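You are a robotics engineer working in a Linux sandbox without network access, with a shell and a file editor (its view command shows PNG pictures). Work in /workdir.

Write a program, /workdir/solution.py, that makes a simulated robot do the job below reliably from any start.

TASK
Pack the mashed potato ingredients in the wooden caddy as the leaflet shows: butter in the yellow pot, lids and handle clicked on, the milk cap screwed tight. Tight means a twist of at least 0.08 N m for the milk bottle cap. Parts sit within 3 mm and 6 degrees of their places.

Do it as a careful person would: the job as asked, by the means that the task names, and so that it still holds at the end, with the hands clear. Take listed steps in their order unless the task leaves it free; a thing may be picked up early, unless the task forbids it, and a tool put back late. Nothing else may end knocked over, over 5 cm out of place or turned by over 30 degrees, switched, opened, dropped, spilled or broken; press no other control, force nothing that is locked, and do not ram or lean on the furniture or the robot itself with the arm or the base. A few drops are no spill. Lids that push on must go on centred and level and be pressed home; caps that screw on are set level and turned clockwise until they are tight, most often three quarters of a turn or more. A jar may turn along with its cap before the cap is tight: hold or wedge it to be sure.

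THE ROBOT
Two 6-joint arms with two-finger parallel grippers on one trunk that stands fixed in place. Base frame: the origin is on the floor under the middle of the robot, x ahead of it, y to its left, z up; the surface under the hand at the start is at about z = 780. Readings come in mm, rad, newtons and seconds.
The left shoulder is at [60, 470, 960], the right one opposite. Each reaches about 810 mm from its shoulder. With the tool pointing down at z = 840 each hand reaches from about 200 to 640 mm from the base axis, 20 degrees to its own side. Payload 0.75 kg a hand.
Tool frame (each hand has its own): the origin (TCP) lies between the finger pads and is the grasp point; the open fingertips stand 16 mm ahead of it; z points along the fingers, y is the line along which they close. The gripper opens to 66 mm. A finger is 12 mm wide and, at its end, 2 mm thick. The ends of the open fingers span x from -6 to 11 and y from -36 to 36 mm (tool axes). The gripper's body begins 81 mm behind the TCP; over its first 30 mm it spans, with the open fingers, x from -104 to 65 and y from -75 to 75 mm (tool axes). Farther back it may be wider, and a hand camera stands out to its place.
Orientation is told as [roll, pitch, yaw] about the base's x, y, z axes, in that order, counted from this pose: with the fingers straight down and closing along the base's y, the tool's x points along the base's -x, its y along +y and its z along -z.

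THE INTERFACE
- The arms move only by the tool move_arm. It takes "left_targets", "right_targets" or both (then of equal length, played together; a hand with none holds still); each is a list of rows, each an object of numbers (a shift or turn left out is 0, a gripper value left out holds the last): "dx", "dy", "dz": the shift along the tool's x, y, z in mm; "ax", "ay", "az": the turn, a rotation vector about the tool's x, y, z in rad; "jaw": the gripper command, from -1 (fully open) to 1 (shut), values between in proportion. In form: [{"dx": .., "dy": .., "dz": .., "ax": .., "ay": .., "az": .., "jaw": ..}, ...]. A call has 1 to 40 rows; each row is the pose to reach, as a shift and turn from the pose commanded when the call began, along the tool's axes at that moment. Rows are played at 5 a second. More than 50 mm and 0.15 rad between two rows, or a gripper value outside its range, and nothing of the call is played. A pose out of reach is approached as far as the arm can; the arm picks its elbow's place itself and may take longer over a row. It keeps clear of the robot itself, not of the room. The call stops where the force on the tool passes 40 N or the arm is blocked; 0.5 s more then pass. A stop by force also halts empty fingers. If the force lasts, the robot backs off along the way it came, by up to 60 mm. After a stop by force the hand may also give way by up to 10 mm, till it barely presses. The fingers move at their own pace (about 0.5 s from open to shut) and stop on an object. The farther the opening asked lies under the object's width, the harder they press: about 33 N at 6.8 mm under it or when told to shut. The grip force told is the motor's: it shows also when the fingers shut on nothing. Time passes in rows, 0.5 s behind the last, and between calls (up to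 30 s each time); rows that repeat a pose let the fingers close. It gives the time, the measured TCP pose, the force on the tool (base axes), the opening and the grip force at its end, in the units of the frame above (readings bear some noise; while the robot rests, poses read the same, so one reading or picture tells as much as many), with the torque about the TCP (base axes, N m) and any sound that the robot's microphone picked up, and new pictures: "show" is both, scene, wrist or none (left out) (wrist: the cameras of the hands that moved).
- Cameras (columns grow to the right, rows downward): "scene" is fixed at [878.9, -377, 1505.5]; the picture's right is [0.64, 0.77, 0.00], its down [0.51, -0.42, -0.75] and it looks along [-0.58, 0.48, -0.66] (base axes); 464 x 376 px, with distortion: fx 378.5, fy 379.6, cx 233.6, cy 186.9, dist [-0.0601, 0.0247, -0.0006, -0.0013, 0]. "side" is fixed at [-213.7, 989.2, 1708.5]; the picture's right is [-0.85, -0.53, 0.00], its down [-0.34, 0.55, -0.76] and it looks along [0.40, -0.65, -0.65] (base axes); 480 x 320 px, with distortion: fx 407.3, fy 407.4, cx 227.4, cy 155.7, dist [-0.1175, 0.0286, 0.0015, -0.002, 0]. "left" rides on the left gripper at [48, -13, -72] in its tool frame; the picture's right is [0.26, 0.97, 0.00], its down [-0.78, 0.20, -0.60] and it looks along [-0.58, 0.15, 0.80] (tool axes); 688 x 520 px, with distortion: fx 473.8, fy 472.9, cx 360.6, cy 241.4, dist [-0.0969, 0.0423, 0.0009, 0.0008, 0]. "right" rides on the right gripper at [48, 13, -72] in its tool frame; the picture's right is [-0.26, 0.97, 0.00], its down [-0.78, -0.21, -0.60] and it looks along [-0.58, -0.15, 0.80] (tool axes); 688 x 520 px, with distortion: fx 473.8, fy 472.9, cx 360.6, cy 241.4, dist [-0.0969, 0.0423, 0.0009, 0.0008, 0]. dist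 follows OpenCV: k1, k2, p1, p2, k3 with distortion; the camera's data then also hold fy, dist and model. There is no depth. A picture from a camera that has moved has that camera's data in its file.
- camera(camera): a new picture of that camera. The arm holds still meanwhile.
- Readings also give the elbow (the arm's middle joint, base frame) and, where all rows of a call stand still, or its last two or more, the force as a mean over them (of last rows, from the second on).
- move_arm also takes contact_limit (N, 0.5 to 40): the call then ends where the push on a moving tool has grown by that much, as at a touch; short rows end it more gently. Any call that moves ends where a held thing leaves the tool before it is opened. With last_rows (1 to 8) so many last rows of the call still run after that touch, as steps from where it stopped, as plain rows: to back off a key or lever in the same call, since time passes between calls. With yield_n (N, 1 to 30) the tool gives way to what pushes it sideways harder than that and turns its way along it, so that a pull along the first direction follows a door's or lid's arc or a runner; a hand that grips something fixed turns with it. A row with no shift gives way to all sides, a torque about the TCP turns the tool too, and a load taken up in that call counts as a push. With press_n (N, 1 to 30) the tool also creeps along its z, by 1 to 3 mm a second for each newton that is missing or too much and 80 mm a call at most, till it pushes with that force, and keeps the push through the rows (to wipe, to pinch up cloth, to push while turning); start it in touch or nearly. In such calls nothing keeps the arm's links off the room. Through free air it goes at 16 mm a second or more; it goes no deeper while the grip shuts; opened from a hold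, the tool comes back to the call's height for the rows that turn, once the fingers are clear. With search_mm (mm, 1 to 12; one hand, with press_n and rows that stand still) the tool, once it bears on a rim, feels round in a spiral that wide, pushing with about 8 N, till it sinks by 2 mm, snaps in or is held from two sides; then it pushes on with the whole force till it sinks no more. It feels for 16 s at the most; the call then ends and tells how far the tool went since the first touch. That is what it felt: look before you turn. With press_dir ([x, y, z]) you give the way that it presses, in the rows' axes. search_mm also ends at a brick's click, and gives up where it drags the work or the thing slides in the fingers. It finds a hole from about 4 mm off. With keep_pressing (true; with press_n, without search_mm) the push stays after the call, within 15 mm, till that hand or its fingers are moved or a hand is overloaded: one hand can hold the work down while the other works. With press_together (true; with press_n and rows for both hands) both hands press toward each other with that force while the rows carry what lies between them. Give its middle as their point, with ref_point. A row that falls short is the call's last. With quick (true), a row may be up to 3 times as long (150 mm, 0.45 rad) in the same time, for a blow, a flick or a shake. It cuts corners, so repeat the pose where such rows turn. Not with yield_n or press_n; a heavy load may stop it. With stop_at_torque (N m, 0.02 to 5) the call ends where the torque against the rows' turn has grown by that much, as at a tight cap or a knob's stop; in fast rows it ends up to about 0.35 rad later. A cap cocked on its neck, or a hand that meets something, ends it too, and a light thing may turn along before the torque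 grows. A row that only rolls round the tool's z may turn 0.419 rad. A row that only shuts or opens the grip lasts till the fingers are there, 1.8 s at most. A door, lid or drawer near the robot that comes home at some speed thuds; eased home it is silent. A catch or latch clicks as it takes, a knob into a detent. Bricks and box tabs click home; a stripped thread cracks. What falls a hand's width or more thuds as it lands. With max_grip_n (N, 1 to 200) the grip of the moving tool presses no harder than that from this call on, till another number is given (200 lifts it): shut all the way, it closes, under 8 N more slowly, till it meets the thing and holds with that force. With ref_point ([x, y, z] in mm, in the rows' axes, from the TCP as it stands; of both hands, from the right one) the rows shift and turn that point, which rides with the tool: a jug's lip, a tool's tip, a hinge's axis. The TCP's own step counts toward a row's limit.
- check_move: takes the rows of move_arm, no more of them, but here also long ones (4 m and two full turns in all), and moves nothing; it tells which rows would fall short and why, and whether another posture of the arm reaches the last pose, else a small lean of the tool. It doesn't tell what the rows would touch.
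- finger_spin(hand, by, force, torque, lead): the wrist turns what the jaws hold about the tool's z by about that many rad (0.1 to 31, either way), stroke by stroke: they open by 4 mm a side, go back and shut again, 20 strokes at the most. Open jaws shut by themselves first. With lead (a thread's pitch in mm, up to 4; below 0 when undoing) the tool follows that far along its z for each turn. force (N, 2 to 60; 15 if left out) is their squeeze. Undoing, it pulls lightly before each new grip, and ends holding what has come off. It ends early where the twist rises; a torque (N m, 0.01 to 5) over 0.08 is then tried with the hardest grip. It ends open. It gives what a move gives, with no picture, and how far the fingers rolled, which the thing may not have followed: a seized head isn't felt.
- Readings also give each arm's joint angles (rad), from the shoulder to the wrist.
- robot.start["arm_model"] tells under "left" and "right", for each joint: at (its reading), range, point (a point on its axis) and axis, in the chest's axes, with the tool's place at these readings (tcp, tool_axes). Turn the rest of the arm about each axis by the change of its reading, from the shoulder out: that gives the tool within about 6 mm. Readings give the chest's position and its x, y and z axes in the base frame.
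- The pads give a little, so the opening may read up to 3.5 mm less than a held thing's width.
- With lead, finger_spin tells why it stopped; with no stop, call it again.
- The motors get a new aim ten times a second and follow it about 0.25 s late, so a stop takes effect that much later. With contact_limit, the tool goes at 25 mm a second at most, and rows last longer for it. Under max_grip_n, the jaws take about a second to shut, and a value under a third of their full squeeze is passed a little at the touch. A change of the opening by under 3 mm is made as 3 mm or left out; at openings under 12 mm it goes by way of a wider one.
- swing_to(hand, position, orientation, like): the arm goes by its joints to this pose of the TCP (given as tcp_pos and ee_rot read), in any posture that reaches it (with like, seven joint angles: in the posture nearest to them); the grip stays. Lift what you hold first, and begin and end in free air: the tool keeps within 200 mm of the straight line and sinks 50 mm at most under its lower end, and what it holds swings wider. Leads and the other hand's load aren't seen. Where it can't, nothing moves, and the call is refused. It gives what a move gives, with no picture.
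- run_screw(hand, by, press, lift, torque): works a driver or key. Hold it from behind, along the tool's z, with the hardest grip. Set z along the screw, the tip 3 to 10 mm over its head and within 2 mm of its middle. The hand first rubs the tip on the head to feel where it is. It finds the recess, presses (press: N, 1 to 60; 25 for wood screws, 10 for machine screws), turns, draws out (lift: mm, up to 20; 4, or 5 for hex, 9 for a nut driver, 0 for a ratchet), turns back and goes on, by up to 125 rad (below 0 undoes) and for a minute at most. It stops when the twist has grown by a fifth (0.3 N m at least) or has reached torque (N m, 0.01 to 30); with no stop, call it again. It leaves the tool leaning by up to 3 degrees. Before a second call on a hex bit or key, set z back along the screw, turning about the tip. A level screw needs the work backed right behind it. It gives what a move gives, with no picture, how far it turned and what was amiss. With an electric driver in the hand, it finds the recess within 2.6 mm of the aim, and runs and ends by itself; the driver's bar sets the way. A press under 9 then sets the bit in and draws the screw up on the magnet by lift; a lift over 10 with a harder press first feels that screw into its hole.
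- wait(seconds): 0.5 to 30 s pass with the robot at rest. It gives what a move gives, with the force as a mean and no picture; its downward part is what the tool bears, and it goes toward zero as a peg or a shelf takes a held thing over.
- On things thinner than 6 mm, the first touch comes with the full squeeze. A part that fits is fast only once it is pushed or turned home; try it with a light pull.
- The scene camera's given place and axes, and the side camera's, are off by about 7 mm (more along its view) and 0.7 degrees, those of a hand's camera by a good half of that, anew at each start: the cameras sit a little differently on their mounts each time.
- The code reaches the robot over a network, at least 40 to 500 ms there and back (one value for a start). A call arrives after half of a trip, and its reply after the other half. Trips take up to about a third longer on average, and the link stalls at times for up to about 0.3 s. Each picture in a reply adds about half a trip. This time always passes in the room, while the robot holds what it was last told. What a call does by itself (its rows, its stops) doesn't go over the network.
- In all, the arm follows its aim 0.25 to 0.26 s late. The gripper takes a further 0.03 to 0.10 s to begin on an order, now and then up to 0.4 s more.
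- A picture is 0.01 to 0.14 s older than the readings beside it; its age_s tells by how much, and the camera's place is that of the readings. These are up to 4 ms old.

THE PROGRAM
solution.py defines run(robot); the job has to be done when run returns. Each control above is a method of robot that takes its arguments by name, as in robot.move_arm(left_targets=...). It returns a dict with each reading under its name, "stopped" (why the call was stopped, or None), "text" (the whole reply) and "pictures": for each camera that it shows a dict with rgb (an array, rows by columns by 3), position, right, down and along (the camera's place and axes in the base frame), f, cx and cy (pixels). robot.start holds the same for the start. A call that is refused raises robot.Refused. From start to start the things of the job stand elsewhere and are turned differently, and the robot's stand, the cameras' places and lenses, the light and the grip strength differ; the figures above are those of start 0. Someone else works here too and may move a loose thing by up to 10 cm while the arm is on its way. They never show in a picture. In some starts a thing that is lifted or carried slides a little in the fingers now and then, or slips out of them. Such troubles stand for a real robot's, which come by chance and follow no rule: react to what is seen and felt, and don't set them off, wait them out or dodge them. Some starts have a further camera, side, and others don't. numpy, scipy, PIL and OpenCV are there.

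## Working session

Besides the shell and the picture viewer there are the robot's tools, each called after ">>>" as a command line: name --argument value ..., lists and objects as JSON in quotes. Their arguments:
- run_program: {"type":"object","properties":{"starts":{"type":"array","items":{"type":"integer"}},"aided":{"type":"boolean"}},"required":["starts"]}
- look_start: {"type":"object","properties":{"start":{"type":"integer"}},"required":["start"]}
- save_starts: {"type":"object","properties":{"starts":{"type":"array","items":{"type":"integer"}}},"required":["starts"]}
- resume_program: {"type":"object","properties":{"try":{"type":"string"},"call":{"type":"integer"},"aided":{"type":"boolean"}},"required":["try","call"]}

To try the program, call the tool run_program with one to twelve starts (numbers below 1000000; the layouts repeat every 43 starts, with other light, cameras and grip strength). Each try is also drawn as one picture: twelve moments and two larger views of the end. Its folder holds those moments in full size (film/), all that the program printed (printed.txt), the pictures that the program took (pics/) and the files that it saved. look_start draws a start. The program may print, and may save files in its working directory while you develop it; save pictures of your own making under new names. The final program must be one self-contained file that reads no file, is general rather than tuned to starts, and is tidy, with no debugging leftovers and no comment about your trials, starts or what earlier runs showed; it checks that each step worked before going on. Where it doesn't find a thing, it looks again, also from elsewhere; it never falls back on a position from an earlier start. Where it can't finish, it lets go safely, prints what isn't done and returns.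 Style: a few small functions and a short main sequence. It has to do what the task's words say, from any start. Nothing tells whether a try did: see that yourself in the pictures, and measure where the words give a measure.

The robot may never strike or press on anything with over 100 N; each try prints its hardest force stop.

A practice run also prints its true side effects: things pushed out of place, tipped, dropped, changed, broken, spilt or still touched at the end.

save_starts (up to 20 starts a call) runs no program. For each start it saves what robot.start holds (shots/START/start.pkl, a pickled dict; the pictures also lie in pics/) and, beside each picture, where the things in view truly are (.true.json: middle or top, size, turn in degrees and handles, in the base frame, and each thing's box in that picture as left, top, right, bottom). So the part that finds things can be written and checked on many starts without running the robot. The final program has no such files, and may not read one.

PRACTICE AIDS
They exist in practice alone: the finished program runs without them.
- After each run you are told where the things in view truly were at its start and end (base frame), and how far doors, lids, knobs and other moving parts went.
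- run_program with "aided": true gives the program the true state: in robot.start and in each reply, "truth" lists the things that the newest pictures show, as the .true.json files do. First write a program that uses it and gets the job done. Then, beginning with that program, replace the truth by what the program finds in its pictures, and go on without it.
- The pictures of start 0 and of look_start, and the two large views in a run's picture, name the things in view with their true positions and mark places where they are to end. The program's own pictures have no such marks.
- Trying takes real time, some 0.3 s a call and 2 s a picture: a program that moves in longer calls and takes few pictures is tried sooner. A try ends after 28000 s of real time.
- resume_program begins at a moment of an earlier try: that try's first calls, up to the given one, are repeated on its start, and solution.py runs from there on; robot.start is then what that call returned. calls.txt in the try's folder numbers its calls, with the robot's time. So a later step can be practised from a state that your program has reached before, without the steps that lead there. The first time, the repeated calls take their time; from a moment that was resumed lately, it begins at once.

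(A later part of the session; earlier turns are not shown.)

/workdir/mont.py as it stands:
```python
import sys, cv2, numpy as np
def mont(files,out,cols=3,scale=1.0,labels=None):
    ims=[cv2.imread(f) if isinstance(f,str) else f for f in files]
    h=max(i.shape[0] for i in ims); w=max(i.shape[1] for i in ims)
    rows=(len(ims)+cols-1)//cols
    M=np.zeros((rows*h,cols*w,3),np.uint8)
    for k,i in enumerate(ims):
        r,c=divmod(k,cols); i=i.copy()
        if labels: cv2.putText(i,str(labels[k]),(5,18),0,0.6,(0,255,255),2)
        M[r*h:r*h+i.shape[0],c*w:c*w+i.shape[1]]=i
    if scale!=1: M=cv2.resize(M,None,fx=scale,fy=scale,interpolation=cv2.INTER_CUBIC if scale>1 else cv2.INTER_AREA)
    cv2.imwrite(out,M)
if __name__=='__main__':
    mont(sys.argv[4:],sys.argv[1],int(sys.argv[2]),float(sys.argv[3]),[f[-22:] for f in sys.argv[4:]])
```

```bash
cd /workdir && cat src/j_fit.py src/k_pack.py
```

```text
# ---------------------------------------------------------------- fitting parts

SHARES = np.linspace(0, 1, 36)[1:, None]
SWAY = (0.4 + 0.6 * SHARES) * np.sin(7 * np.pi * SHARES)
SPIRAL = SHARES * np.c_[np.cos(8 * np.pi * SHARES), np.sin(8 * np.pi * SHARES)]


def askew(part, along, first_across, first_height, second_across, second_height):
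    """A long part's pose in its goal's frame, from a shift along it and the places of its two ends."""
    ends = np.array([[along, first_across, first_height], [along, second_across, second_height]])
    _, yaw, pitch = (ends[0] - ends[1]) / (2 * part.half)
    return pose(ends.mean(0), turn([0, -pitch, yaw]))


def divider_move(part, first_end, second_end):
    """Start, end and wander of a divider's next rub, by its ends' heights: the crossing, each end in turn, then down."""
    now = (0, 0, first_end, 0, second_end)
    if not part.slots[0] and first_end + second_end > 68:
        return (0, 0, 41, 0, 41), (0, 0, 29, 0, 29), SWAY * (2, 5, 0, 5, 0)
    if first_end > 20:
        return np.minimum(now, (-1, 0, 27, 0, 32)), (1, 0, 14, 0, 26), SWAY * (0, 7, 0, 0, 0)
    if second_end > 20:
        return np.add(now, (1, 0, 0, 0, 0)), (1.5, 0, 14, 0, 10), SWAY * (0, 0, 0, 8, 0)
    return now, (0, 0, -5, 0, -5), SWAY * (0, 2, 0, 2, 0)


def handle_move(part, first_end, second_end):
    """The same for the handle: one leg after the other, then down."""
    now = (0, 0, first_end, 0, second_end)
    if first_end > 19:
        return (-1, 0, 26, 0, 34), (-1, 0, 14, 0, 27), 4 * SPIRAL @ np.eye(2, 5)
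    if second_end > 19:
        return now, (0, 0, 12, 0, 11), SWAY * (0, 0, 0, 8, 0)
    return now, (0, 0, 0, 0, 0), SWAY * (0, 1, 0, 1, 0)


def observe(bench, eye, part, swing):
    """Brings the free hand's camera to where it sees both ends of a long part above its place."""
    if part.kind == "handle":
        sights = apply(part.goal, corners((-part.half, part.half), [0], [28, 45, 70, 100]))
        aim(bench, eye, part.goal[:3, 3] + 55 * Z, 330, 0.2 + swing, 0.7, sights, bench.things())
    else:
        sights = apply(part.goal, corners(np.linspace(-part.half, part.half, 7), [0], [25, 45, 65]))
        aim(bench, eye, part.goal[:3, 3] + 25 * Z, 270, (0.9 if part.slots[0] else 0.5) + swing, 0.85, sights)


def ends_of(arm, part):
    """The goal of a held long part and its ends' misses; the first end is the lower one, or the one nearer the arm."""
    tip = lambda T: apply(T, part.half * X)
    held = min(spins(arm.tool @ arm.grasp, np.pi), key=lambda T: 30 * tip(T)[2] + np.linalg.norm(tip(T) - arm.base[:3, 3]))
    arm.grasp = inverse(arm.tool) @ held
    goal, tips = max(spins(part.goal, np.pi), key=lambda T: T[:3, 0] @ held[:3, 0]), np.outer([part.half, -part.half], X)
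    return goal, apply(inverse(goal) @ held, tips) - tips


def slot_in(bench, arm, part, move, slack):
    """Works a long part into its place, while the other hand watches its ends; lifts it where it sticks."""
    observe(bench, arm.other, part, 0)
    upward, lowest, stuck = arm.grasp[:3, 2], np.inf, 0
    for attempt in range(24):
        if not watch(bench, arm, arm.other):
            observe(bench, arm.other, part, 0.6 * np.cos(2 * attempt))
            continue
        goal, ends = ends_of(arm, part)
        heights, astray = ends[:, 2], ((np.abs(ends[:, :2]).max(1) > 6) & (ends[:, 2] < 18)).any()
        stuck, lowest = (stuck + 1) * (heights.sum() > lowest - 3), min(lowest, heights.sum())
        print('   ends', np.round(ends[0], 1), np.round(ends[1], 1))  # dev
        if heights.max() < slack + 1.5 * stuck and not astray:
            return
        if angle_between(upward, arm.grasp[:3, 2]) > 0.3:
            break
        if stuck > 2 or astray:
            arm.reach(shifted(arm.tool, (part.depth + 6 - heights.min()) * Z), 3)
            lowest = np.inf
        else:
            rub(arm, lambda *numbers: goal @ askew(part, *numbers), *move(part, *heights))
    raise Trouble(f"the {part.name} does not go in")


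def fit_divider(bench, arm, part):
    slot_in(bench, arm, part, divider_move, 3)
    drift = levelled(bench.caddy.pose, 0)
    if strides(np.eye(4), drift, 12, 0.08) > 1:
        arm.reach(inverse(drift) @ arm.tool, 2)
        move_caddy(bench, np.eye(4))
        watch(bench, arm, arm.other)


def push_home(bench, arm, part):
    """Presses the held part till it snaps: in the grip, then, harder than the grip can hold, with the fingertips."""
    if arm.press((8, 14, 19)):
        return
    release(arm)
    tips = pose(apply(part.goal, (part.height + 2) * Z), arm.tool[:3, :3]) @ pose(-TIP)
    arm.set_jaws(5)
    arm.reach(shifted(tips, 12 * Z))
    arm.trim(shifted(tips, 12 * Z), 1.5)
    with suppress(Trouble):
        arm.reach(tips, 2)
        arm.press((20, 26, 31, 36, 42))
    arm.reach(shifted(tips, 25 * Z))
    arm.set_jaws(OPEN)
    if "snap" not in arm.heard:
        raise Trouble(f"the {part.name} does not snap home")
    part.pose = part.goal


def fit_handle(bench, arm, part):
    slot_in(bench, arm, part, handle_move, 7)
    park(bench, arm.other)
    push_home(bench, arm, part)


def fit_lid(bench, arm, part):
    goal = sight(bench, arm)
    bring(arm, goal, 11, 0.8)
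    bring(arm, goal, 0, step=2.5)
    push_home(bench, arm, part)


def fit_pot(bench, arm, part):
    bring(arm, sight(bench, arm), part.depth + 8, 2.5)


def fit_butter(bench, arm, part):
    goal = sight(bench, arm)
    fingers = apply(inverse(arm.grasp), finger_shape(part.width + part.opening).dots(2))
    lowest = part.seat.height - part.place[2, 3] - fingers[np.hypot(*fingers[:, :2].T) > 21, 2].min()
    bring(arm, goal, part.depth + 8, 1)
    bring(arm, goal, lowest + 1, 1, 2.5)


def settle(bench, arm, rest):
    """Rubs the held part into its ring or over its neck, till it rests at that height above its goal."""
    for radius in (1.5, 3, 2, 4, 3):
        goal = shifted(sight(bench, arm), rest * Z)
        bring(arm, goal, 14, 1)
        rub(arm, lambda *by: shifted(goal, by), (0, 0, 11), (0, 0, 3), radius * SPIRAL @ np.eye(2, 3))
        bring(arm, goal, -1)
        if (arm.tool @ arm.grasp - goal)[2, 3] < 5:
            return goal
        bring(arm, goal, 22)
    raise Trouble(f"the {arm.held.name} does not settle")


def fit_shaker(bench, arm, part):
    bring(arm, sight(bench, arm), part.depth + 8)
    bring(arm, facing(arm, part.goal), 17)
    settle(bench, arm, 0)


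def sweep(bench, arm, place):
    """The postures before and after a place, clockwise, through which the hand can turn what it holds there."""
    bodies = bench.obstacles(arm.held.seat) + arm.other.bodies
    free = lambda q: arm.room(q) > -0.03 and clearance(arm.dots(q), bodies) > 5
    posture = lambda spin: arm.angles(place @ pose(axes=turn(spin * Z)) @ inverse(arm.grasp))
    back, on = (list(takewhile(free, map(posture, side * np.arange(0.05, 1.3, 0.1)))) for side in (1, -1))
    return back[::-1], on


def fit_cap(bench, arm, part):
    """Turns the cap on in strokes, with the bottle pressed down and wedged in a corner, till the twist stays high."""
    if not part.seated(arm.tool @ arm.grasp):
        goal = settle(bench, arm, 3)
        arm.bear([arm.joints] + sweep(bench, arm, goal)[1], -6 * Z)
    corner = facing(arm, part.seat.goal @ shifted(part.place, (-10, 10, 1)))
    bring(arm, corner, 1)
    stroke, turns, tight = sum(sweep(bench, arm, corner), []), 0, 0
    while tight < 2:
        if turns > 4 or len(stroke) < 5:
            raise Trouble("the cap does not get tight")
        arm.set_jaws(part.width + 10)
        arm.play([q for q in stroke[::-1] if q[5] < arm.joints[5]] + stroke[:1])
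        arm.trim(arm.true(stroke[0]), 1.5)
        arm.set_jaws(0)
        if not fills(arm, part):
            raise Trouble("the cap has come off")
        twist = arm.bear(stroke, (-2.5, 2.5, -13 if turns < 2.2 else -18))
        turns, tight = turns + 0.1 * len(stroke) / (2 * np.pi), (tight + 1) * (twist > 0.125)
        print('    stroke', len(stroke), 'turns %.2f twist %.2f' % (turns, twist), arm.gap, arm.heard)  # dev


FITS = {"divider": fit_divider, "pot": fit_pot, "cube": fit_butter, "lid": fit_lid, "bottle": fit_pot, "cap": fit_cap,
        "shaker": fit_shaker, "top": fit_lid, "handle": fit_handle}


# ---------------------------------------------------------------- packing

TOLERANCES = {"pot": 4, "lid": 1.8, "bottle": 4, "cap": 1.8}


def home_of(part):
    """Where a part belongs once all that is under it stands in its place."""
    return home_of(part.seat) @ part.place if part.seat else part.pose


def leave(arm, part):
    """Lets go of a part; a loose one is first stood, with what it is fastened to, in the middle of its cell."""
    if part.kind in TOLERANCES:
        bring(arm, facing(arm, home_of(part)), 1.5, 0.8)
    release(arm)


def deliver(bench, part):
    """Carries a part to its place, or to a station on the way."""
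    if part.pose is None:
        find_again(bench, part)
    carry, direct = plan(bench, part)
    print(part.name, carry.arm.hand, direct, 'cost %.2f' % carry.cost, carry.grip is not None and 'tilt %.0f' % np.degrees(np.arccos(-carry.grip[2, 2])), 't%.0f' % carry.arm.reply['time'], 'call', bench.robot.n + bench.robot.n0)  # dev
    arm = take(bench, part, carry)
    if not (direct and part.kind == "cap" and part.seated(part.pose)):
        lift_to(bench, arm, carry.end)
    if not direct:
        return set_down(arm, carry.end)
    FITS[part.kind](bench, arm, part)
    part.packed = True
    if arm.held:
        leave(arm, part)
    part.pose = levelled(part.pose, part.goal[2, 3]) if isinstance(part, Round) else part.goal


def close_views(bench, part):
    """Views of a packed part: from a hand that is near it already, then from several sides."""
    top = apply(part.pose, circle(part.width / 2, part.height, 8)[:, :3])
    for arm in bench.arms:
        if np.linalg.norm((arm.tool - part.pose)[:3, 3]) < 100:
            yield look(arm)
    for side, heading in product((part.side, -part.side), (0.8, 0)):
        arm = bench.arms[side < 0]
        park(bench, arm.other)
        aim(bench, arm, top.mean(0), 210, heading, 1.2, top, bench.things(part, part.seat))
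        yield look(arm)


def offset(bench, part):
    """How far a packed part is seen to stand from its place."""
    for view in close_views(bench, part):
        if track(bench, view) and spot(bench, part, view):
            if part.kind in ("lid", "cap", "top"):
                part.seat.pose = part.pose @ inverse(part.place)
            print('    off', part.name, fmt((part.pose - home_of(part))[:3, 3])); truth(bench, part)  # dev
            return np.linalg.norm((part.pose - home_of(part))[:2, 3])
    part.lose(part.pose)
    raise Trouble(f"the {part.name} is not seen in its place")


def let_go(bench, arm):
    """Frees a hand after a mishap: what it still holds is left at its place, or else stood on the board."""
    part, grip, here = arm.held, inverse(arm.grasp), arm.tool @ arm.grasp
    if not fills(arm, part):
        arm.held = None
        return part.lose(here)
    if part.seated(here):
        return release(arm)
    ends = [part.pose] if part.kind == "handle" else stations(bench, part, here[:3, 3])
    for end in (T for station in ends for T in spins(station, part.spin_steps[1])):
        if reaches(arm, [end], grip, part.depth + 15) and crowding(arm, part, end, grip, part.width + 14, bench.obstacles()) < 1:
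            lift_to(bench, arm, end)
            return set_down(arm, end)
    raise Trouble(f"there is no place to put the {part.name} down")


def free_hands(bench):
    for arm in bench.arms:
        if arm.held:
            let_go(bench, arm)


def recover(bench, arm):
    """Frees the hands after a mishap and sees where the caddy stands."""
    with suppress(Trouble):
        free_hands(bench)
        track(bench, *survey(bench, arm, [(bench.caddy.pose[:2, 3] * [1, arm.side], 340, 0.7)]))


def pack(bench, part):
    """Works on a part till it is seen to sit in its place, and clears up after each mishap."""
    for attempt in range(12):
        try:
            free_hands(bench)
            if not part.packed:
                deliver(bench, part)
            elif not isinstance(part, Round) or offset(bench, part) < TOLERANCES.get(part.kind, 8) + 0.1 * attempt:
                return
            else:
                leave(take(bench, part, best_stance(bench, part, part.pose, part.pose)), part)
        except Trouble as trouble:
            print("Trying again:", trouble)
            recover(bench, bench.arms[part.side < 0])
    raise Trouble(f"the {part.name} does not come to sit in its place")


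def get_ready(bench):
    for arm in bench.arms:
        arm.follow(arm.arc(arm.joints, arm.home))
    for arm in bench.arms:
        find_caddy(bench, arm)
        find_parts(bench, arm)
        park(bench, arm)
    for arm in bench.arms[::-1]:
        survey(bench, arm, CLOSE_UPS)


def finish(bench):
    with suppress(Trouble):
        free_hands(bench)
    for arm in bench.arms:
        with suppress(Trouble):
            park(bench, arm)


def run(robot):
    bench = Bench(robot)
    *contents, handle = bench.parts
    closures = [part for part in contents if part.kind in ("lid", "cap", "top")]
    try:
        get_ready(bench)
        for part in contents + closures + [handle] + closures:
            pack(bench, part)
        print("The caddy is packed.")
    except Trouble as trouble:
        print(f"Given up: {trouble}. Not packed:", ", ".join(part.name for part in bench.parts if not part.packed) or "nothing")
    finish(bench)
```

```bash
cd /workdir && cat devlog.py t_c.py t_e.py t_d.py build.sh lg.sh s2.py off.py p2.py p3.py pl.py; nproc; free -g; ls runs
```

```text
import pickle, time, resource, numpy as np
class Logged:
    def __init__(s,robot):
        s._r=robot; s.Refused=robot.Refused; s.start=robot.start; s._f=open('log.pkl','wb'); s._put("start",{},robot.start); s.n=0; s.n0=0; s.waited=0; s.t0=time.time(); s.limit=globals().get("WALL",3600); s.start0=robot.start
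    def _put(s,name,kw,o):
        d={k:v for k,v in o.items() if k!='pictures'}
        d['pictures']={c:{**{k:v for k,v in p.items() if k!='rgb'},'sig':p['rgb'][::40,::40].copy()} for c,p in o.get('pictures',{}).items()}
        pickle.dump((name,kw,d),s._f); s._f.flush()
    def note(s,**kw):
        pickle.dump(('note',kw,{}),s._f); s._f.flush()
    def __getattr__(s,name):
        f=getattr(s._r,name)
        def call(**kw):
            t=time.time(); o=f(**kw); o['wall']=time.time()-t; s.waited+=o['wall']; s.n+=1; s._put(name,kw,o)
            if time.time()-s.t0>s.limit: raise KeyboardInterrupt('wall limit')
            return o
        return call


class Light:
    def __init__(s, v):
        for k in ('pose', 'mount', 'gap', 'quality', 'items'):
            if hasattr(v, k): setattr(s, k, getattr(v, k))


def dev_start(robot):
    np.set_printoptions(suppress=True, precision=2, linewidth=200)
    robot = Logged(robot); snap = Arm.snap; robot.views = []
    def keep(arm):
        if robot.views:
            for k, (w, d) in enumerate(robot.views[:-14]):
                if isinstance(w, View): robot.views[k] = (Light(w), d)
        v = snap(arm); robot.views.append((v, dict(hand=arm.hand, q=arm.joints, call=robot.n, tag=getattr(robot, 'tag', None) if 'tag' in robot.__dict__ else None, tool=arm.tool, held=arm.held and arm.held.name, grasp=arm.grasp))); return v
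    Arm.snap = keep
    return robot


def dev_end(robot, bench):
    print('wall %.0f waited %.0f cpu %.0f MB %.0f calls %d' % (time.time() - robot.t0, robot.waited, time.process_time(), resource.getrusage(0).ru_maxrss / 1e3, robot.n))
    out = [dict(d, pose=v.pose, mount=v.mount, gap=v.gap, quality=getattr(v, "quality", None), items=getattr(v, "items", [])) for v, d in robot.views]
    pickle.dump((out, [(a.base, a.errors, a.mount, a.sightings) for a in bench.arms]), open('views.pkl', 'wb'))


def save(robot, bench, label):
    P = bench.parts
    bench.extra = bench.caddy.pose, [p.packed for p in P], 0
    state = dict(start={k: v for k, v in robot.start0.items()}, parts=[p.pose for p in P], extra=getattr(bench, 'extra', None),
                 arms=[{k: (P.index(v) if k == 'held' and v else v) for k, v in vars(a).items() if k not in ('robot', 'reply', 'other', 'view')} for a in bench.arms])
    pickle.dump(state, open('ck_%s_%d.pkl' % (label.replace(' ', '_'), robot.n + robot.n0), 'wb'))


def restore(robot, run, call):
    import glob
    state = pickle.load(open(glob.glob('/workdir/runs/%s*/ck_*_%d.pkl' % (run, call))[0], 'rb'))
    now, robot.start = robot.start, state['start']
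    robot.start0, robot.n0 = state['start'], call
    bench = Bench(robot)
    for p, T in zip(bench.parts, state['parts']): p.pose = T
    for a, d in zip(bench.arms, state['arms']):
        d.pop('play', 0); d.pop('heard', 0); vars(a).update(d); a.held = None if d['held'] is None else bench.parts[d['held']]
        if a.hand + '_tcp_pos' in now: a.read(now)
    if state['extra']:
        bench.caddy.pose, packed, _ = state['extra']
        for p, k in zip(bench.parts, packed): p.packed = k
    if abs(np.linalg.svd(bench.caddy.pose[:3, :3])[1] - 1).max() > 1e-9:
        bench.caddy.pose = levelled(bench.caddy.pose, 0)
        for p in bench.parts:
            if p.packed: p.pose = p.goal
    for a in bench.arms: a.view.mount = a.mount
    return bench


def truth_of(reply, origin):
    return {t['name']: (np.array(t['centre']) - origin, t['tilt'], t['yaw']) for t in reply.get('truth', [])}


def state(arm, goal, label=''):
    r = arm.reply; h = arm.hand
    print('   %-8s' % label, np.round(to_twist(inverse(goal) @ arm.tool @ arm.grasp) * [1, 1, 1, 57, 57, 57], 1), 'F', np.round(r[h + '_force']), 'gap %.1f' % arm.gap, ' '.join(l for l in r['text'].split('\n') if not l.startswith(('left', 'right', 'time', 'chest', 'truth')))[:200])


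def log_moves(robot):
    play = Arm.play; robot.moves = []
    def logged(arm, path, *a, **k):
        start, lag = arm.joints, arm.lag
        ok = play(arm, path, *a, **k)
        robot.moves.append((arm.hand, start, lag, np.array(path), arm.joints, k, arm.held and arm.held.name, arm.reply['time']))
        pickle.dump(robot.moves, open('moves.pkl', 'wb'))
        return ok
    Arm.play = logged


def true_of(arm, name, origin):
    return [(np.array(t['centre']) - origin, t['tilt'], t['yaw']) for t in arm.reply.get('truth', []) if t['name'] == name]


DEG = np.array([1, 1, 1, 57.3, 57.3, 57.3])


def fmt(v):
    return '[' + ' '.join('%.1f' % x for x in v) + ']'


def note(view, label, part, fit, guess=None):
    guess = part.pose if guess is None else guess
    print('    %s %s q%.2f n%d' % (label, part.name, fit.quality, fit.count), fmt(to_twist(inverse(pose(guess[:3, 3])) @ fit.pose @ inverse(pose(axes=guess[:3, :3]))) * DEG))
    view.items = getattr(view, 'items', []) + [(part.name, fit.pose)]


def extra(arm):
    r = arm.reply
    return ' | '.join(l for l in r['text'].split('\n') if not l.startswith(('left_', 'right_', 'left joints', 'right joints', 'time', 'chest', 'truth')))[:250]


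def tell(label, twist, arm):
    print('   ', label, fmt(np.array(twist) * DEG), 'F', fmt(arm.reply[arm.hand + '_force']), 'gap %.1f' % arm.gap, extra(arm))


def at(label, arm, goal):
    T = arm.tool @ arm.grasp
    tell(label, to_twist(inverse(pose(goal[:3, 3])) @ T @ inverse(pose(axes=levelled(T, 0)[:3, :3]))), arm)


TRUE_NAMES = {'yellow pot': 'butter pot', 'green pot': 'celery leaves pot', 'blue pot': 'cream cheese pot', 'purple pot': 'garlic pot', 'butter': 'butter cube', 'milk bottle': 'small milk bottle', 'milk cap': 'milk bottle cap', 'salt': 'salt shaker', 'pepper': 'pepper shaker'}


def truth(bench, part):
    T = bench.arms[0].reply.get('truth', [])
    L = [t for t in T if t['name'] == 'long divider']
    name = TRUE_NAMES.get(part.name, part.name.replace(' lid', ' pot lid'))
    for t in T:
        if t['name'] == name and L:
            a = np.radians((L[0]['yaw'] + 180) % 180 - 90)
            c = turn(-a * Z) @ (np.array(t['centre']) - L[0]['centre'])
            print('    TRUE', part.name, fmt([c[0], c[1], t['foot_top_z'][0] - 792, t['foot_top_z'][1] - 792]), 'tilt', t['tilt'])


def yaws(arm):
    r = arm.call([{}], show='scene')
    T = {t['name']: t for t in r.get('truth', [])}
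    print('     ', *['%s %s z%s yaw %s tilt %s;' % (n[-6:], T[n]['centre'][:2], T[n]['foot_top_z'][0] - 792, T[n]['yaw'], T[n]['tilt']) for n in ('small milk bottle', 'milk bottle cap') if n in T])


real_run, real_pack = run, pack


def run(robot):
    global pack, Bench
    robot = dev_start(robot); bench = Bench(robot); Bench = lambda robot: bench
    def pack(bench, part):
        if not part.packed: save(robot, bench, part.name)
        real_pack(bench, part)
    try:
        real_run(robot)
    finally:
        dev_end(robot, bench)


WALL = 2100
real_slot_in = slot_in


def slot_in(bench, arm, part, move, slack):
    if part.kind == 'handle':
        sights = apply(part.goal, corners((-part.half, part.half), [0], [28, 45, 70, 100]))
        grasp = arm.grasp
        for distance, heading, dip in ((300, 1.5, 0.6), (320, 0.9, 0.6), (330, -0.4, 0.7)):
            with suppress(Trouble):
                aim(bench, arm.other, part.goal[:3, 3] + 75 * Z, distance, heading, dip, sights, bench.things())
                print('  extra', bench.robot.n + 1); watch(bench, arm, arm.other); arm.grasp = grasp
    real_slot_in(bench, arm, part, move, slack)


def run(robot):
    robot = dev_start(robot); bench = Bench(robot)
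    try:
        get_ready(bench)
        for part in bench.parts[:3] + bench.parts[-1:]:
            save(robot, bench, part.name)
            pack(bench, part)
        finish(bench)
    finally:
        dev_end(robot, bench)


CK = '037_start3', 72, 1
GROW = (0.35 + 0.65 * SHARES) * SWAY


def v1(part, near, far, roll=0.08):
    middle = (near + far) / 2
    if not part.slots[0] and middle > 35:
        return (0, 0, 41, 0, 41), (0, 0, 28, 0, 29), SWAY * (1.2, 2.5, 0, 2.5, 0), 0
    if near > 21:
        return (-1, 0, 25, 0, 30), (1, 0, 12, 0, 26), GROW * (0, 7, 0, 0, 0), roll
    if far > 21:
        return (1.5, 0, min(near, 16), 0, min(far, 26)), (1.5, 0, 12, 0, 9), GROW * (0, 0, 0, 9, 0), roll * 0.7
    return (0, 0, near, 0, far), (0, 0, -6, 0, -6), SWAY * (0, 2, 0, 2, 0), 0


def v2(part, near, far, roll=0.06):
    middle = (near + far) / 2
    if not part.slots[0] and middle > 35:
        return (0, 0, 41, 0, 41), (0, 0, 26, 0, 27), SWAY * (1.2, 2.5, 0, 2.5, 0), 0
    if near > 21 or far > 21:
        C = (0.35 + 0.65 * SHARES) * np.cos(7 * np.pi * SHARES)
        return (0, 0, min(near, 26), 0, min(far, 28)), (0, 0, 7, 0, 7), GROW * (0, 6, 0, 6, 0) + C * (2, 2, 0, -2, 0), roll
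    return (0, 0, near, 0, far), (0, 0, -6, 0, -6), SWAY * (0, 2, 0, 2, 0), 0


VARIANTS = {'v1': v1, 'v1flat': partial(v1, roll=0), 'v2': v2}


def trial(bench, arm, part, move):
    out = []
    for attempt in range(9):
        if not watch(bench, arm, arm.other):
            observe(bench, arm.other, part, 0.6 * np.cos(2 * attempt)); out.append('?')
            continue
        goal = min(spins(part.goal, np.pi), key=lambda T: T[:3, 0] @ (T - arm.base)[:3, 3])
        now = inverse(goal) @ arm.tool @ arm.grasp
        flip = pose(axes=turn(np.pi * (now[0, 0] < 0) * Z))
        ends = apply(now @ flip, np.outer([part.half, -part.half], X))
        out.append('(%.0f|%.0f,%.0f|%.0f,%.0f)' % (ends[0, 0] - part.half, *ends[0, 1:], *ends[1, 1:]))
        if ends[:, 2].max() < 5:
            break
        start, end, wander, roll = move(part, *ends[:, 2])
        rub(arm, lambda *numbers: goal @ askew(part, *numbers) @ pose(axes=turn(roll * X)) @ flip, start, end, wander)
    return out, goal @ flip


def run(robot):
    robot = dev_start(robot); bench = restore(robot, *CK[:2]); part = bench.parts[CK[2]]
    try:
        carry, direct = plan(bench, part)
        arm = take(bench, part, carry); lift_to(bench, arm, carry.end); observe(bench, arm.other, part, 0)
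        g0 = None
        for k in range(12):
            name = list(VARIANTS)[k % len(VARIANTS)]
            c0 = bench.caddy.pose
            out, goal = trial(bench, arm, part, VARIANTS[name])
            g0 = arm.grasp if g0 is None else g0
            print('RES', name, len(out) - 1, ' '.join(out), 'drift', fmt((to_twist(inverse(c0) @ bench.caddy.pose) * DEG)[[0, 1, 5]]), 'pivot', fmt((to_twist(inverse(g0) @ arm.grasp) * DEG)[[0, 2, 4]]))
            drift = levelled(bench.caddy.pose, 0)
            if strides(np.eye(4), drift, 8, 0.06) > 1:
                arm.reach(inverse(drift) @ arm.tool, 2); move_caddy(bench, np.eye(4)); watch(bench, arm, arm.other)
                goal = inverse(drift) @ goal; goal = bench.caddy.pose @ goal
            bring(arm, goal, 50)
    finally:
        dev_end(robot, bench)
#!/bin/bash
cd /workdir
if [ -n "$1" ]; then cat src/*.py devlog.py "$@" > solution.py; else cat src/*.py > solution.py; fi
cat src/*.py > lib.py
python3 -m py_compile solution.py && wc -l solution.py
#!/bin/bash
for d in runs/$1_start${2:-*}; do echo; echo "== $d"; grep -v '^    \(at\|track\|held\|press\|spot\|grip\|seek\|TRUE\|off\|stroke\)' $d/printed.txt | uniq | awk '/^   ends/{gsub(/[\[\]]/," "); printf " (%.0f|%.0f,%.0f|%.0f,%.0f)",$2,$3,$4,$6,$7; next} {printf "\n%s",$0}' | sed 's/ True cost//; s/Trying again:/  !/' | cut -c1-600 | head -${3:-70}; done
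"""s2.py RUN call [call..]: overlays for the views taken at (or just after) these calls; or RUN name:label"""
from dv import *
import sys
d=rundir(sys.argv[1]); out,_=pickle.load(open(d+'/views.pkl','rb')); L=loadlog.load(d); K={p.name:p for p in kit()}
def view(o):
    p=L[o['call']][2]['pictures'][o['hand']]; p['rgb']=loadlog.rgb(p); v=View(p,o['mount'],o['gap']); v.pose=o['pose']; return v
sel=[]
for a in sys.argv[2:]:
    if a.lstrip('-').isdigit(): sel.append(out[int(a)] if int(a)<0 else [o for o in out if o['call']>=int(a)][0])
    else: sel+=[o for o in out if any(n==a for n,T in o['items'])]
ims=[]; sc=2 if len(sel)==1 else 1
for o in sel[:9]:
    items=[(K[n].shape,T,(255,0,255) if n!='caddy' else (0,255,0)) for n,T in o['items']]
    ims.append(draw(view(o),items,sc,r=9 if sc==2 else 12)[::-1,::-1].copy())
mont(ims,'v/a.png',min(len(ims),2 if len(ims)<5 else 3),1 if len(ims)<5 else .67,[o['call'] for o in sel])
print(len(sel))
"""offline bench at a given call of a run (parts from the last checkpoint before it)"""
from dv import *
import re
def bench_at(r,call):
    d=rundir(r); L=loadlog.load(d,False)
    f=max((f for f in glob.glob(d+'/ck_*') if int(re.findall(r'(\d+)\.pkl',f)[0])<=call),key=lambda f:int(re.findall(r'(\d+)\.pkl',f)[0]))
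    st=pickle.load(open(f,'rb'))
    class R: start=st['start']; Refused=Exception
    b=Bench(R)
    for p,T in zip(b.parts,st['parts']): p.pose=T
    for a,dd in zip(b.arms,st['arms']):
        vars(a).update(dd); a.held=None; a.read(L[call][2]); a.view.mount=a.mount
    b.caddy.pose,packed,_=st['extra']
    for p,k in zip(b.parts,packed): p.packed=k
    b.views=pickle.load(open(d+'/views.pkl','rb'))[0]; b.L=L
    return b
from off import *
import lib
def explain(b,arm,goal):
    names=['board','room']+[p.name for p in [b.caddy]+b.parts if p.pose is not None and p not in [a.held for a in b.arms]]+['ohand','ofore']
    bodies=b.obstacles()+arm.other.bodies
    def worst(q):
        c=[clearance(arm.dots(q),[x],40) for x in bodies]; return '%s %.0f'%(names[np.argmin(c)],min(c))
    print(arm.hand,'tool',arm.tool[:3,3],arm.joints,'other',arm.other.tool[:3,3],arm.other.joints,'\n goal',arm.true(goal)[:3,3],goal)
    print(' start',worst(arm.joints),'goal',worst(goal))
    for h in (105,200,330): print('  h',h,worst(raised(arm,arm.joints,h)),worst(raised(arm,goal,h)),[worst(q) for q in arm.arc(raised(arm,arm.joints,h),raised(arm,goal,h))[::4]])
if __name__=='__main__':
  b=bench_at('037_start0',838); b.parts[-1].pose=b.parts[-1].goal; explain(b,b.arms[1],b.arms[1].home)
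  b=bench_at('037_start20',283)
  for k in range(272,292): print(k,list(b.L[k][1])[0],len(list(b.L[k][1].values())[0]),b.L[k][2]['right_tcp_pos'],b.L[k][2]['right_finger_gap'],b.L[k][2]['left_tcp_pos'])
from p2 import *
import time
def held_at(r,call,name):
    b=bench_at(r,call); p=[p for p in b.parts if p.name==name][0]
    o=[o for o in b.views if o['call']<=call and any(n==name for n,T in o['items']) and not o['held']][-1]
    a=b.arms[o['hand']=='right']; k=[k for k in range(o['call'],call+1) if 'max_grip_n' in b.L[k][1]][0]
    a.read(b.L[k][2]); a.grasp=inverse(a.tool)@o['items'][-1][1]; a.read(b.L[call][2]); a.held=p
    return b,a,p
def show(b,arm,q):
    t=time.time(); w=route(b,arm,q); print(arm.hand,arm.true(q)[:3,3],'route',w and len(w),'%.1fs'%(time.time()-t))
    if not w: raise Trouble()
if __name__=='__main__':
  b=bench_at('037_start0',838); b.parts[-1].pose=b.parts[-1].goal; show(b,b.arms[1],b.arms[1].home)
  L=bench_at('037_start9',340).L
  for k in range(327,340): print(k,list(L[k][1])[0],len(list(L[k][1].values())[0]),L[k][2]['left_tcp_pos'],L[k][2]['left_finger_gap'])
from dv import *
import sys,time,tr
def bench_for(r,s,found=True):
    d=rundir(r); L=loadlog.load(d); _,A=pickle.load(open(d+'/views.pkl','rb'))
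    class R: start=L[0][2]
    for p in R.start['pictures'].values(): p['rgb']=np.zeros((520,688,3),np.uint8)
    b=Bench(R)
    for a,(base,e,m,sg) in zip(b.arms,A): a.base,a.errors,a.mount,a.sightings=base,e,m,sg
    F=pickle.load(open('v/found%d.pkl'%s,'rb'))
    for p in b.parts:
        if isinstance(p,Round): p.pose=F[p.name]
    return b
if __name__=='__main__':
  for r,s in [x for x in SETS if str(x[1]) in sys.argv[1:] or len(sys.argv)<2]:
    b=bench_for(r,s); out=[]; t=time.time()
    for p in b.parts:
        txt=p.name[0]+p.name.split()[-1][:3]
        for k in range(3):
            t1=time.time(); c,direct=plan(b,p)
            if c.grip is None: txt+=' NONE'; p.pose=p.goal; break
            txt+=' %s%.1f t%d'%(c.arm.hand[0],c.cost,np.degrees(np.arccos(-(c.end@c.grip)[2,2])))+('(%.0fs)'%(time.time()-t1) if time.time()-t1>3 else ''); p.pose=c.end
            if direct: break
            txt+=' ->(%d,%d)'%tuple(c.end[:2,3])
        out.append(txt); p.packed=True
    print(s,tr.origin(s)[:2],'%.0fs'%(time.time()-t),'; '.join(out),flush=True)
2
               total        used        free      shared  buff/cache   available
Mem:               3           0           3           0           0           3
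Swap:              0           0           0
004_start0
005_start11
005_start2
006_start2
007_start2
008_start0
008_start3
009_start14
009_start6
010_start6
011_start3
012_start0
012_start15
012_start16
012_start20
012_start22
012_start27
012_start4
012_start9
013_start6
014_start6
015_start6
016_start6
017_start14
017_start6
018_start14
018_start6
019_start6
020_start6
021_start6
022_start6
023_start6
024_start6
025_start6
026_start6
027_start6
028_start6
029_start6
030_start6
031_start6
032_start6
033_start6
034_start6
035_start6
036_start14
036_start6
037_start0
037_start20
037_start3
037_start9
038_start3
039_start16
039_start20
039_start3
039_start9
```

```bash
cd /workdir && ls runs/039_start3 runs/039_start3/film && grep -n "^handle" runs/039_start3/printed.txt && awk '/^handle/{f=1} f' runs/039_start3/printed.txt | cut -c1-220 | head -120
```

```text
runs/039_start3:
calls.txt
ck_handle_190.pkl
ck_left_short_divider_96.pkl
ck_long_divider_64.pkl
ck_right_short_divider_156.pkl
film
film.png
log.pkl
pics
printed.txt
solution.py
views.pkl

runs/039_start3/film:
00_0s.png
01_27s.png
02_52s.png
03_118s.png
04_172s.png
05_223s.png
06_284s.png
07_366s.png
08_471s.png
09_618s.png
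10_775s.png
11_923s.png
106:handle right True cost 2.71 tilt 53 t587 call 190
170:handle right True cost 0.52 tilt 22 t789 call 265
174:handle right True cost 0.52 tilt 22 t802 call 271
178:handle right True cost 0.52 tilt 22 t814 call 277
182:handle right True cost 0.52 tilt 22 t826 call 283
186:handle right True cost 0.52 tilt 22 t838 call 289
190:handle right True cost 0.52 tilt 22 t850 call 295
194:handle right True cost 0.52 tilt 22 t862 call 301
198:handle right True cost 0.52 tilt 22 t874 call 307
202:handle right True cost 0.52 tilt 22 t886 call 313
206:handle right True cost 0.52 tilt 22 t898 call 319
210:handle right True cost 0.53 tilt 22 t910 call 325
handle right True cost 2.71 tilt 53 t587 call 190
    spot handle q0.75 n148 [-1.0 -3.4 -0.1 -0.0 -0.1 0.2]
    grip [0.1 -1.4 -0.9 0.0 -0.0 -0.0] F [1.0 0.1 0.4] gap 18.4 
  extra 205
    held handle q0.76 n208 [3.8 4.4 -0.6 1.2 -1.3 -0.0]
    track caddy q0.81 n893 [0.2 -0.4 0.2 0.3 -0.1 0.1]
  extra 207
    held handle q0.67 n233 [5.6 1.4 -2.3 -0.5 -1.1 -0.5]
    held handle q0.69 n235 [4.6 2.5 -2.1 -0.4 -1.3 -0.2]
    held handle q0.62 n239 [4.7 6.4 -2.3 -0.3 -0.7 2.6]
    track caddy q0.74 n667 [-0.5 0.6 -0.5 -0.1 0.1 -0.0]
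  extra 209
    held handle q0.65 n216 [3.5 3.7 -1.8 -0.2 -0.7 -0.2]
    held handle q0.67 n215 [4.7 3.5 -1.5 -0.5 -1.2 -0.5]
    held handle q0.67 n214 [5.6 3.4 -1.1 -0.7 -1.9 -0.4]
    track caddy q0.79 n760 [1.1 -0.2 -0.3 -0.0 -0.1 0.1]
    held handle q0.65 n177 [-0.9 3.8 -1.8 0.6 0.1 2.0]
    held handle q0.67 n177 [4.5 3.3 -2.3 -0.6 -0.5 -0.1]
    held handle q0.57 n174 [5.0 4.1 -2.1 1.5 -0.7 -0.4]
    track caddy q0.80 n824 [-0.2 -0.1 -0.4 -0.1 -0.0 -0.1]
   ends [-5.1  5.8 47.2] [-4.8 -3.9 51.2]
    held handle q0.70 n181 [0.4 0.6 1.0 0.1 -0.5 0.9]
    track caddy q0.79 n811 [0.8 0.2 0.6 0.0 -0.1 0.4]
   ends [-1.1 -1.6 15.6] [-0.6 -3.1 31.4]
    held handle q0.62 n172 [1.8 -0.0 -0.2 0.4 -0.4 -0.3]
    held handle q0.63 n170 [5.7 -0.7 -0.7 0.0 -1.6 -1.4]
    held handle q0.61 n173 [3.3 -1.2 0.4 -0.4 -1.7 -2.4]
    track caddy q0.80 n804 [2.1 -2.5 -0.0 0.0 -0.1 1.3]
   ends [-1.4 -2.6  8. ] [-1.3  3.4  6.2]
    held handle q0.70 n167 [-1.2 0.3 0.3 -0.1 0.1 -0.8]
    track caddy q0.80 n793 [2.4 -2.2 0.1 -0.0 0.1 1.0]
   ends [-1.4 -7.   2.2] [-1.2  0.8  1.7]
    held handle q0.67 n186 [-0.2 1.9 -0.5 0.7 0.1 1.7]
    held handle q0.60 n185 [-1.8 1.1 0.8 0.2 -0.5 0.5]
    held handle q0.61 n183 [2.8 0.4 1.8 -0.2 -3.3 -0.8]
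    track caddy q0.78 n798 [-0.4 -0.1 -0.4 0.0 0.1 0.2]
   ends [-0.8 -3.  29.8] [-0.8 -1.2 31.3]
    held handle q0.65 n183 [1.6 -7.1 -0.1 -2.8 -0.7 -2.2]
    held handle q0.67 n181 [3.4 -7.4 0.9 -3.0 -2.1 -2.6]
    held handle q0.62 n188 [0.6 -0.7 3.7 -4.0 -3.6 -4.8]
    track caddy q0.79 n786 [-0.1 -0.6 0.0 -0.0 -0.0 0.1]
   ends [ 3.2 -3.8 24.6] [ 3.4  4.3 29.4]
    held handle q0.68 n184 [0.3 0.0 0.2 -0.4 -0.4 -0.5]
    held handle q0.70 n183 [2.2 -0.4 1.8 -0.7 -2.3 -1.0]
    track caddy q0.80 n793 [0.4 -0.3 -0.1 -0.0 -0.0 0.1]
   ends [-1.6 -2.1 18.6] [-1.3  3.  30.6]
    held handle q0.64 n177 [1.1 0.5 0.3 0.2 -0.4 -0.3]
    held handle q0.65 n176 [4.0 0.3 0.6 0.0 -1.9 -1.0]
    held handle q0.65 n179 [5.4 0.1 1.1 -0.1 -2.8 -1.4]
    track caddy q0.80 n806 [1.6 -2.1 0.2 0.0 0.0 1.3]
   ends [-1.5 -1.5 10.6] [-1.5  3.4  7.5]
    held handle q0.65 n173 [0.1 0.7 -0.6 0.4 -0.2 -0.7]
    held handle q0.67 n173 [2.1 0.6 -0.4 0.4 -1.2 -1.2]
    held handle q0.68 n169 [7.2 -0.2 0.3 0.1 -3.7 -2.4]
    track caddy q0.80 n798 [1.5 -1.6 0.0 -0.0 -0.0 0.7]
   ends [-2.5 -2.5  0.3] [-2.5  1.1  2.1]
    press 8 
    press 14 
    press 19 
    press 20 
    press 26 
    press 31 
Trying again: the handle does not snap home
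    track caddy q0.70 n808 [-0.3 -3.3 1.8 -0.0 0.4 -0.1]
handle right True cost 0.52 tilt 22 t789 call 265
    spot handle q0.47 n170 [1.7 1.4 3.0 0.2 0.2 -1.0]
Trying again: the handle is not where it was, or out of reach
    track caddy q0.71 n810 [-0.0 -0.1 -0.1 -0.1 -0.1 -0.0]
handle right True cost 0.52 tilt 22 t802 call 271
    spot handle q0.46 n175 [1.6 2.3 2.3 0.1 0.3 -1.0]
Trying again: the handle is not where it was, or out of reach
    track caddy q0.70 n809 [0.3 0.1 0.1 0.1 -0.0 -0.0]
handle right True cost 0.52 tilt 22 t814 call 277
    spot handle q0.46 n175 [1.3 2.1 3.3 0.1 0.2 -1.1]
Trying again: the handle is not where it was, or out of reach
    track caddy q0.71 n806 [-0.0 0.2 -0.1 0.0 0.0 0.0]
handle right True cost 0.52 tilt 22 t826 call 283
    spot handle q0.45 n176 [1.1 3.0 2.8 0.1 0.2 -1.1]
Trying again: the handle is not where it was, or out of reach
    track caddy q0.71 n807 [0.1 -0.5 -0.2 -0.1 0.0 -0.0]
handle right True cost 0.52 tilt 22 t838 call 289
    spot handle q0.46 n175 [1.1 1.7 3.4 0.0 0.1 -1.2]
Trying again: the handle is not where it was, or out of reach
    track caddy q0.70 n807 [0.0 0.2 -0.1 0.0 -0.0 -0.1]
handle right True cost 0.52 tilt 22 t850 call 295
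    spot handle q0.46 n173 [1.3 1.9 3.3 0.2 0.2 -1.1]
Trying again: the handle is not where it was, or out of reach
    track caddy q0.71 n810 [-0.4 -0.0 -0.0 -0.0 0.0 0.1]
handle right True cost 0.52 tilt 22 t862 call 301
    spot handle q0.46 n170 [1.2 1.8 2.8 0.2 0.2 -1.0]
Trying again: the handle is not where it was, or out of reach
    track caddy q0.71 n806 [0.3 0.2 0.1 0.0 -0.0 -0.0]
handle right True cost 0.52 tilt 22 t874 call 307
    spot handle q0.45 n167 [2.7 0.2 1.2 0.1 0.1 -1.2]
Trying again: the handle is not where it was, or out of reach
    track caddy q0.70 n800 [-0.1 0.2 0.1 0.0 0.1 -0.1]
handle right True cost 0.52 tilt 22 t886 call 313
    spot handle q0.43 n175 [1.2 2.3 2.9 0.2 0.2 -1.1]
Trying again: the handle is not where it was, or out of reach
    track caddy q0.70 n808 [0.4 -0.4 -0.3 -0.0 -0.1 0.0]
handle right True cost 0.52 tilt 22 t898 call 319
    spot handle q0.46 n173 [1.6 2.4 2.6 0.1 0.2 -1.0]
Trying again: the handle is not where it was, or out of reach
    track caddy q0.71 n808 [-0.4 -0.1 0.2 -0.1 0.1 0.1]
handle right True cost 0.53 tilt 22 t910 call 325
    spot handle q0.46 n170 [1.3 2.1 2.9 0.3 0.2 -1.0]
Trying again: the handle is not where it was, or out of reach
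    track caddy q0.70 n808 [-0.1 0.3 0.0 0.1 -0.0 -0.1]
wall 1511 waited 1316 cpu 126 MB 373 calls 331
Traceback (most recent call last):
  File "solution.py", line 1977, in run
    pack(bench, part)
    ~~~~^^^^^^^^^^^^^
  File "solution.py", line 1779, in pack
    raise Trouble(f"the {part.name} does not come to sit in its place")
<run_path>.Trouble: the handle does not come to sit in its place
```

```bash
cd /workdir && cat dv.py loadlog.py tr.py | head -150
```

```text
import pickle, glob, numpy as np, cv2
from lib import *
import loadlog
from mont import mont
np.set_printoptions(suppress=True,precision=2,linewidth=170)
def rundir(r): return glob.glob('/workdir/runs/%s*'%r)[0]
def draw(v,items,sc=2,im=None,hide=True,bodies=(),r=11):
    if im is None: im=cv2.resize((255*(v.rgb[:,:,::-1]/255.)**0.75).astype(np.uint8),None,fx=sc,fy=sc,interpolation=cv2.INTER_CUBIC)
    for it in items:
        shape,T=it[:2]; col=it[2] if len(it)>2 else (0,255,0)
        E=shape.edges(apply(inverse(T),v.pose[:3,3])); P=apply(T,E[:,:3])
        P=P[v.sees(P,[(shape,T)]+list(bodies))] if hide else P[v.frames(apply(inverse(v.pose),P))]
        for u in (v.pixels(apply(inverse(v.pose),P))+.5)*sc-.5:
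            cv2.circle(im,tuple((u*16).round().astype(int)),r,col,-1,cv2.LINE_AA,4)
    return im
def crop(v,im,p,half,sc=2):
    u=((v.pixels(apply(inverse(v.pose),np.array([p],float)))[0]+.5)*sc).astype(int)
    im=cv2.copyMakeBorder(im,*[half+2000]*4,cv2.BORDER_CONSTANT)
    u=np.clip(u,-1990,3000)+2000
    return im[u[1]:u[1]+2*half,u[0]:u[0]+2*half]
def ray(v,uv):
    K=np.array([[v.focal[0],0,v.centre[0]],[0,v.focal[1],v.centre[1]],[0,0,1]])
    x=cv2.undistortPoints(np.array(uv,float).reshape(1,1,2),K,v.lens)[0,0]
    return v.pose[:3,3],v.pose[:3,:3]@unit(np.array([*x,1]))
def onplane(v,uv,axis,val):
    o,d=ray(v,uv); return o+d*(val-o[axis])/d[axis]
def tri(obs):
    A=0;b=0
    for v,uv in obs:
        o,d=ray(v,uv); M=np.eye(3)-np.outer(d,d); A=A+M; b=b+M@o
    return np.linalg.solve(A,b)
def views(r):
    d=rundir(r); out,_=pickle.load(open(d+'/views.pkl','rb')); L=loadlog.load(d); V=[]
    for o in out:
        p=L[o['call']][2]['pictures'][o['hand']]; p['rgb']=loadlog.rgb(p); v=View(p,o['mount'],o['gap']); v.pose=o['pose']; v.info=o; v.file=p['file']; V.append(v)
    return V
def ortho(v,T,xr,yr,sc=4,step=10,gam=0.6):
    """rectify the picture on the plane z=0 of frame T, with a labelled grid"""
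    xs=np.arange(xr[0],xr[1],1/sc); ys=np.arange(yr[1],yr[0],-1/sc)
    G=np.stack([*np.meshgrid(xs,ys),np.zeros((len(ys),len(xs)))],-1)
    uv=v.pixels(apply(inverse(v.pose)@T,G)).astype(np.float32)
    im=(255*(cv2.remap(v.rgb[:,:,::-1].copy(),uv,None,cv2.INTER_CUBIC)/255.)**gam).astype(np.uint8); o=im.copy()
    for x in range(int(np.ceil(xr[0]/step))*step,xr[1],step):
        u=int((x-xr[0])*sc); cv2.line(o,(u,0),(u,len(ys)),(255,255,0),1)
    for y in range(int(np.ceil(yr[0]/step))*step,yr[1],step):
        u=int((yr[1]-y)*sc); cv2.line(o,(0,u),(len(xs),u),(255,255,0),1)
    im=cv2.addWeighted(im,.75,o,.25,0)
    for x in range(int(np.ceil(xr[0]/step))*step,xr[1],step): cv2.putText(im,str(x),(int((x-xr[0])*sc)-10,len(ys)-4),0,.38,(0,255,255),1)
    for y in range(int(np.ceil(yr[0]/step))*step,yr[1],step): cv2.putText(im,str(y),(1,int((yr[1]-y)*sc)+4),0,.38,(0,255,255),1)
    return im
def stack(v,p,half,sc):
    """crop around a world point, upright, returns image and mapping"""
    u=v.pixels(apply(inverse(v.pose),np.array([p],float)))[0]
    return u
def zoom(v,p,half,sc,items=(),gam=0.8):
    im=cv2.resize((255*(v.rgb[:,:,::-1]/255.)**gam).astype(np.uint8),None,fx=sc,fy=sc,interpolation=cv2.INTER_CUBIC)
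    if items: im=draw(v,items,sc,im,r=14)
    return crop(v,im,p,half,sc)[::-1,::-1].copy()
def pfit(make,p,insts,widths=(4,3,2,1.5,1,1),verbose=True,dof=(0,1)):
    """make(p)->Shape; insts: list of [T,views,bodies]; fits p and the poses' dof"""
    keys=list(p); p=dict(p); p0=dict(p)
    for w in widths:
        n=len(keys); N=n+len(dof)*len(insts); H=np.eye(N)*0.05; g=np.zeros(N); sh=make(p); alt=[make({**p,k:p[k]+.01}) for k in keys]; ms=[]
        for i,(T,vs,bodies) in enumerate(insts):
            for v in vs:
                eye=apply(inverse(T),v.pose[:3,3]); E=sh.edges(eye); seen=v.sees(apply(T,E[:,:3]),[(sh,T)]+bodies)
                if seen.sum()<5: continue
                own=inverse(v.pose)@T; uv,nr=v.outline(own,E[seen]); off,st=v.steps(uv,nr,int(2+1.8*w))
                mer=np.minimum(st/.1,1)**2*np.exp(-.5*(off/w)**2); k=np.arange(len(uv)),mer.argmax(1); r=off[k]; m=mer[k]; ms.append(m)
                J=np.zeros((len(uv),N))
                for j,s2 in enumerate(alt):
                    E2=s2.edges(eye)
                    if len(E2)==len(E): J[:,j]=((v.pixels(apply(own,E2[seen,:3]))-uv)*nr).sum(1)*100
                for j,d in enumerate(dof):
                    e=1e-2 if d<3 else 1e-4
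                    J[:,n+i*len(dof)+j]=((v.pixels(apply(own@from_twist(np.eye(6)[d]*e),E[seen,:3]))-uv)*nr).sum(1)/e
                Wt=J.T*m/(w*w+2*r*r); H+=Wt@J; g+=Wt@r
        x=np.linalg.solve(H+np.eye(N)*.3,g)
        for j,k in enumerate(keys): p[k]+=x[j]
        for i,it in enumerate(insts):
            t=np.zeros(6); t[list(dof)]=x[n+i*len(dof):n+(i+1)*len(dof)]; it[0]=it[0]@from_twist(t)
    sd=np.sqrt(np.diag(np.linalg.inv(H)))
    if verbose: print(' '.join('%s=%.1f(%.1f)'%(k,p[k],sd[j]) for j,k in enumerate(keys)),'q=%.2f'%np.concatenate(ms).mean())
    return p
import tr
NAMES={'butter pot':'yellow pot','celery leaves pot':'green pot','cream cheese pot':'blue pot','garlic pot':'purple pot','butter cube':'butter','yellow pot lid':'yellow lid','green pot lid':'green lid','blue pot lid':'blue lid','purple pot lid':'purple lid','small milk bottle':'milk bottle','milk bottle cap':'milk cap','salt shaker':'salt','pepper shaker':'pepper'}
def true_parts(s):
    o=tr.origin(s%43); return {NAMES[t['name']]:(np.array(t['centre'])-o,t['tilt'],t['yaw'],t['foot_top_z'][0]-792) for t in tr.truth(s%43) if t['name'] in NAMES}
SETS=[('011_start3',3)]+[('012_start%d'%s,s) for s in(0,4,9,15,16,20,22,27)]+[('009_start6',6),('009_start14',14)]
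import pickle, glob, cv2, numpy as np, os
def load(run,pics=True):
    if not os.path.isdir(run): run=glob.glob('/workdir/runs/%s_*'%run)[0]
    fn=glob.glob(run+'/**/log.pkl',recursive=True)[0]
    L=[]; f=open(fn,'rb')
    while True:
        try: L.append(pickle.load(f))
        except EOFError: break
    if pics:
        files={c:sorted(glob.glob(run+'/pics/*_%s.png'%c),key=lambda s:int(os.path.basename(s).split('_')[0])) for c in ['left','right','scene','side']}
        for c in files:
            ps=[o['pictures'][c] for n,k,o in L if c in o.get('pictures',{})]
            fs=files[c]
            if len(fs)==len(ps):
                for p,x in zip(ps,fs): p['file']=x
            else:
                i=0
                for p in ps:
                    for j in range(i,len(fs)):
                        if np.array_equal(cv2.imread(fs[j])[::40,::40,::-1],p['sig']): p['file']=fs[j]; i=j+1; break
    return L
def rgb(p): return cv2.imread(p['file'])[:,:,::-1].copy()
import json,glob,numpy as np,collections
def truth(s):
    d={}
    for f in sorted(glob.glob('/workdir/shots/%d/pics/*.true.json'%s)):
        for t in json.load(open(f))['things']:
            d[(t['name'],tuple(t['centre']))]=t
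    return list(d.values())
NOM={'cream cheese pot':(-67,205),'celery leaves pot':(-67,290),'garlic pot':(-67,375),'green pot lid':(23,205),'butter cube':(23,290),'butter pot':(23,375),'yellow pot lid':(113,205),'purple pot lid':(113,290),'blue pot lid':(113,375),'small milk bottle':(-57,-195),'milk bottle cap':(-72,-265),'salt shaker':(-12,-320),'pepper shaker':(-12,-382)}
def origin(s):
    return np.array([t for t in truth(s) if t['name']=='long divider'][0]['centre'])+[-142,280,-19]
if __name__=='__main__':
  for s in range(30):
    T=truth(s); o=origin(s); out=[]
    for t in T:
        c=np.array(t['centre'])-o
        if t['name'] in NOM and (np.hypot(*(c[:2]-NOM[t['name']]))>30 or t['tilt']>3): out.append('%s(%d,%d,%d%s)'%(t['name'].replace('small ','').replace(' pot lid','L').replace('milk bottle cap','cap').split()[0][:7],*c,' t%d'%t['tilt'] if t['tilt'] else ''))
    print(s,o[:2].astype(int),' '.join(out))
```

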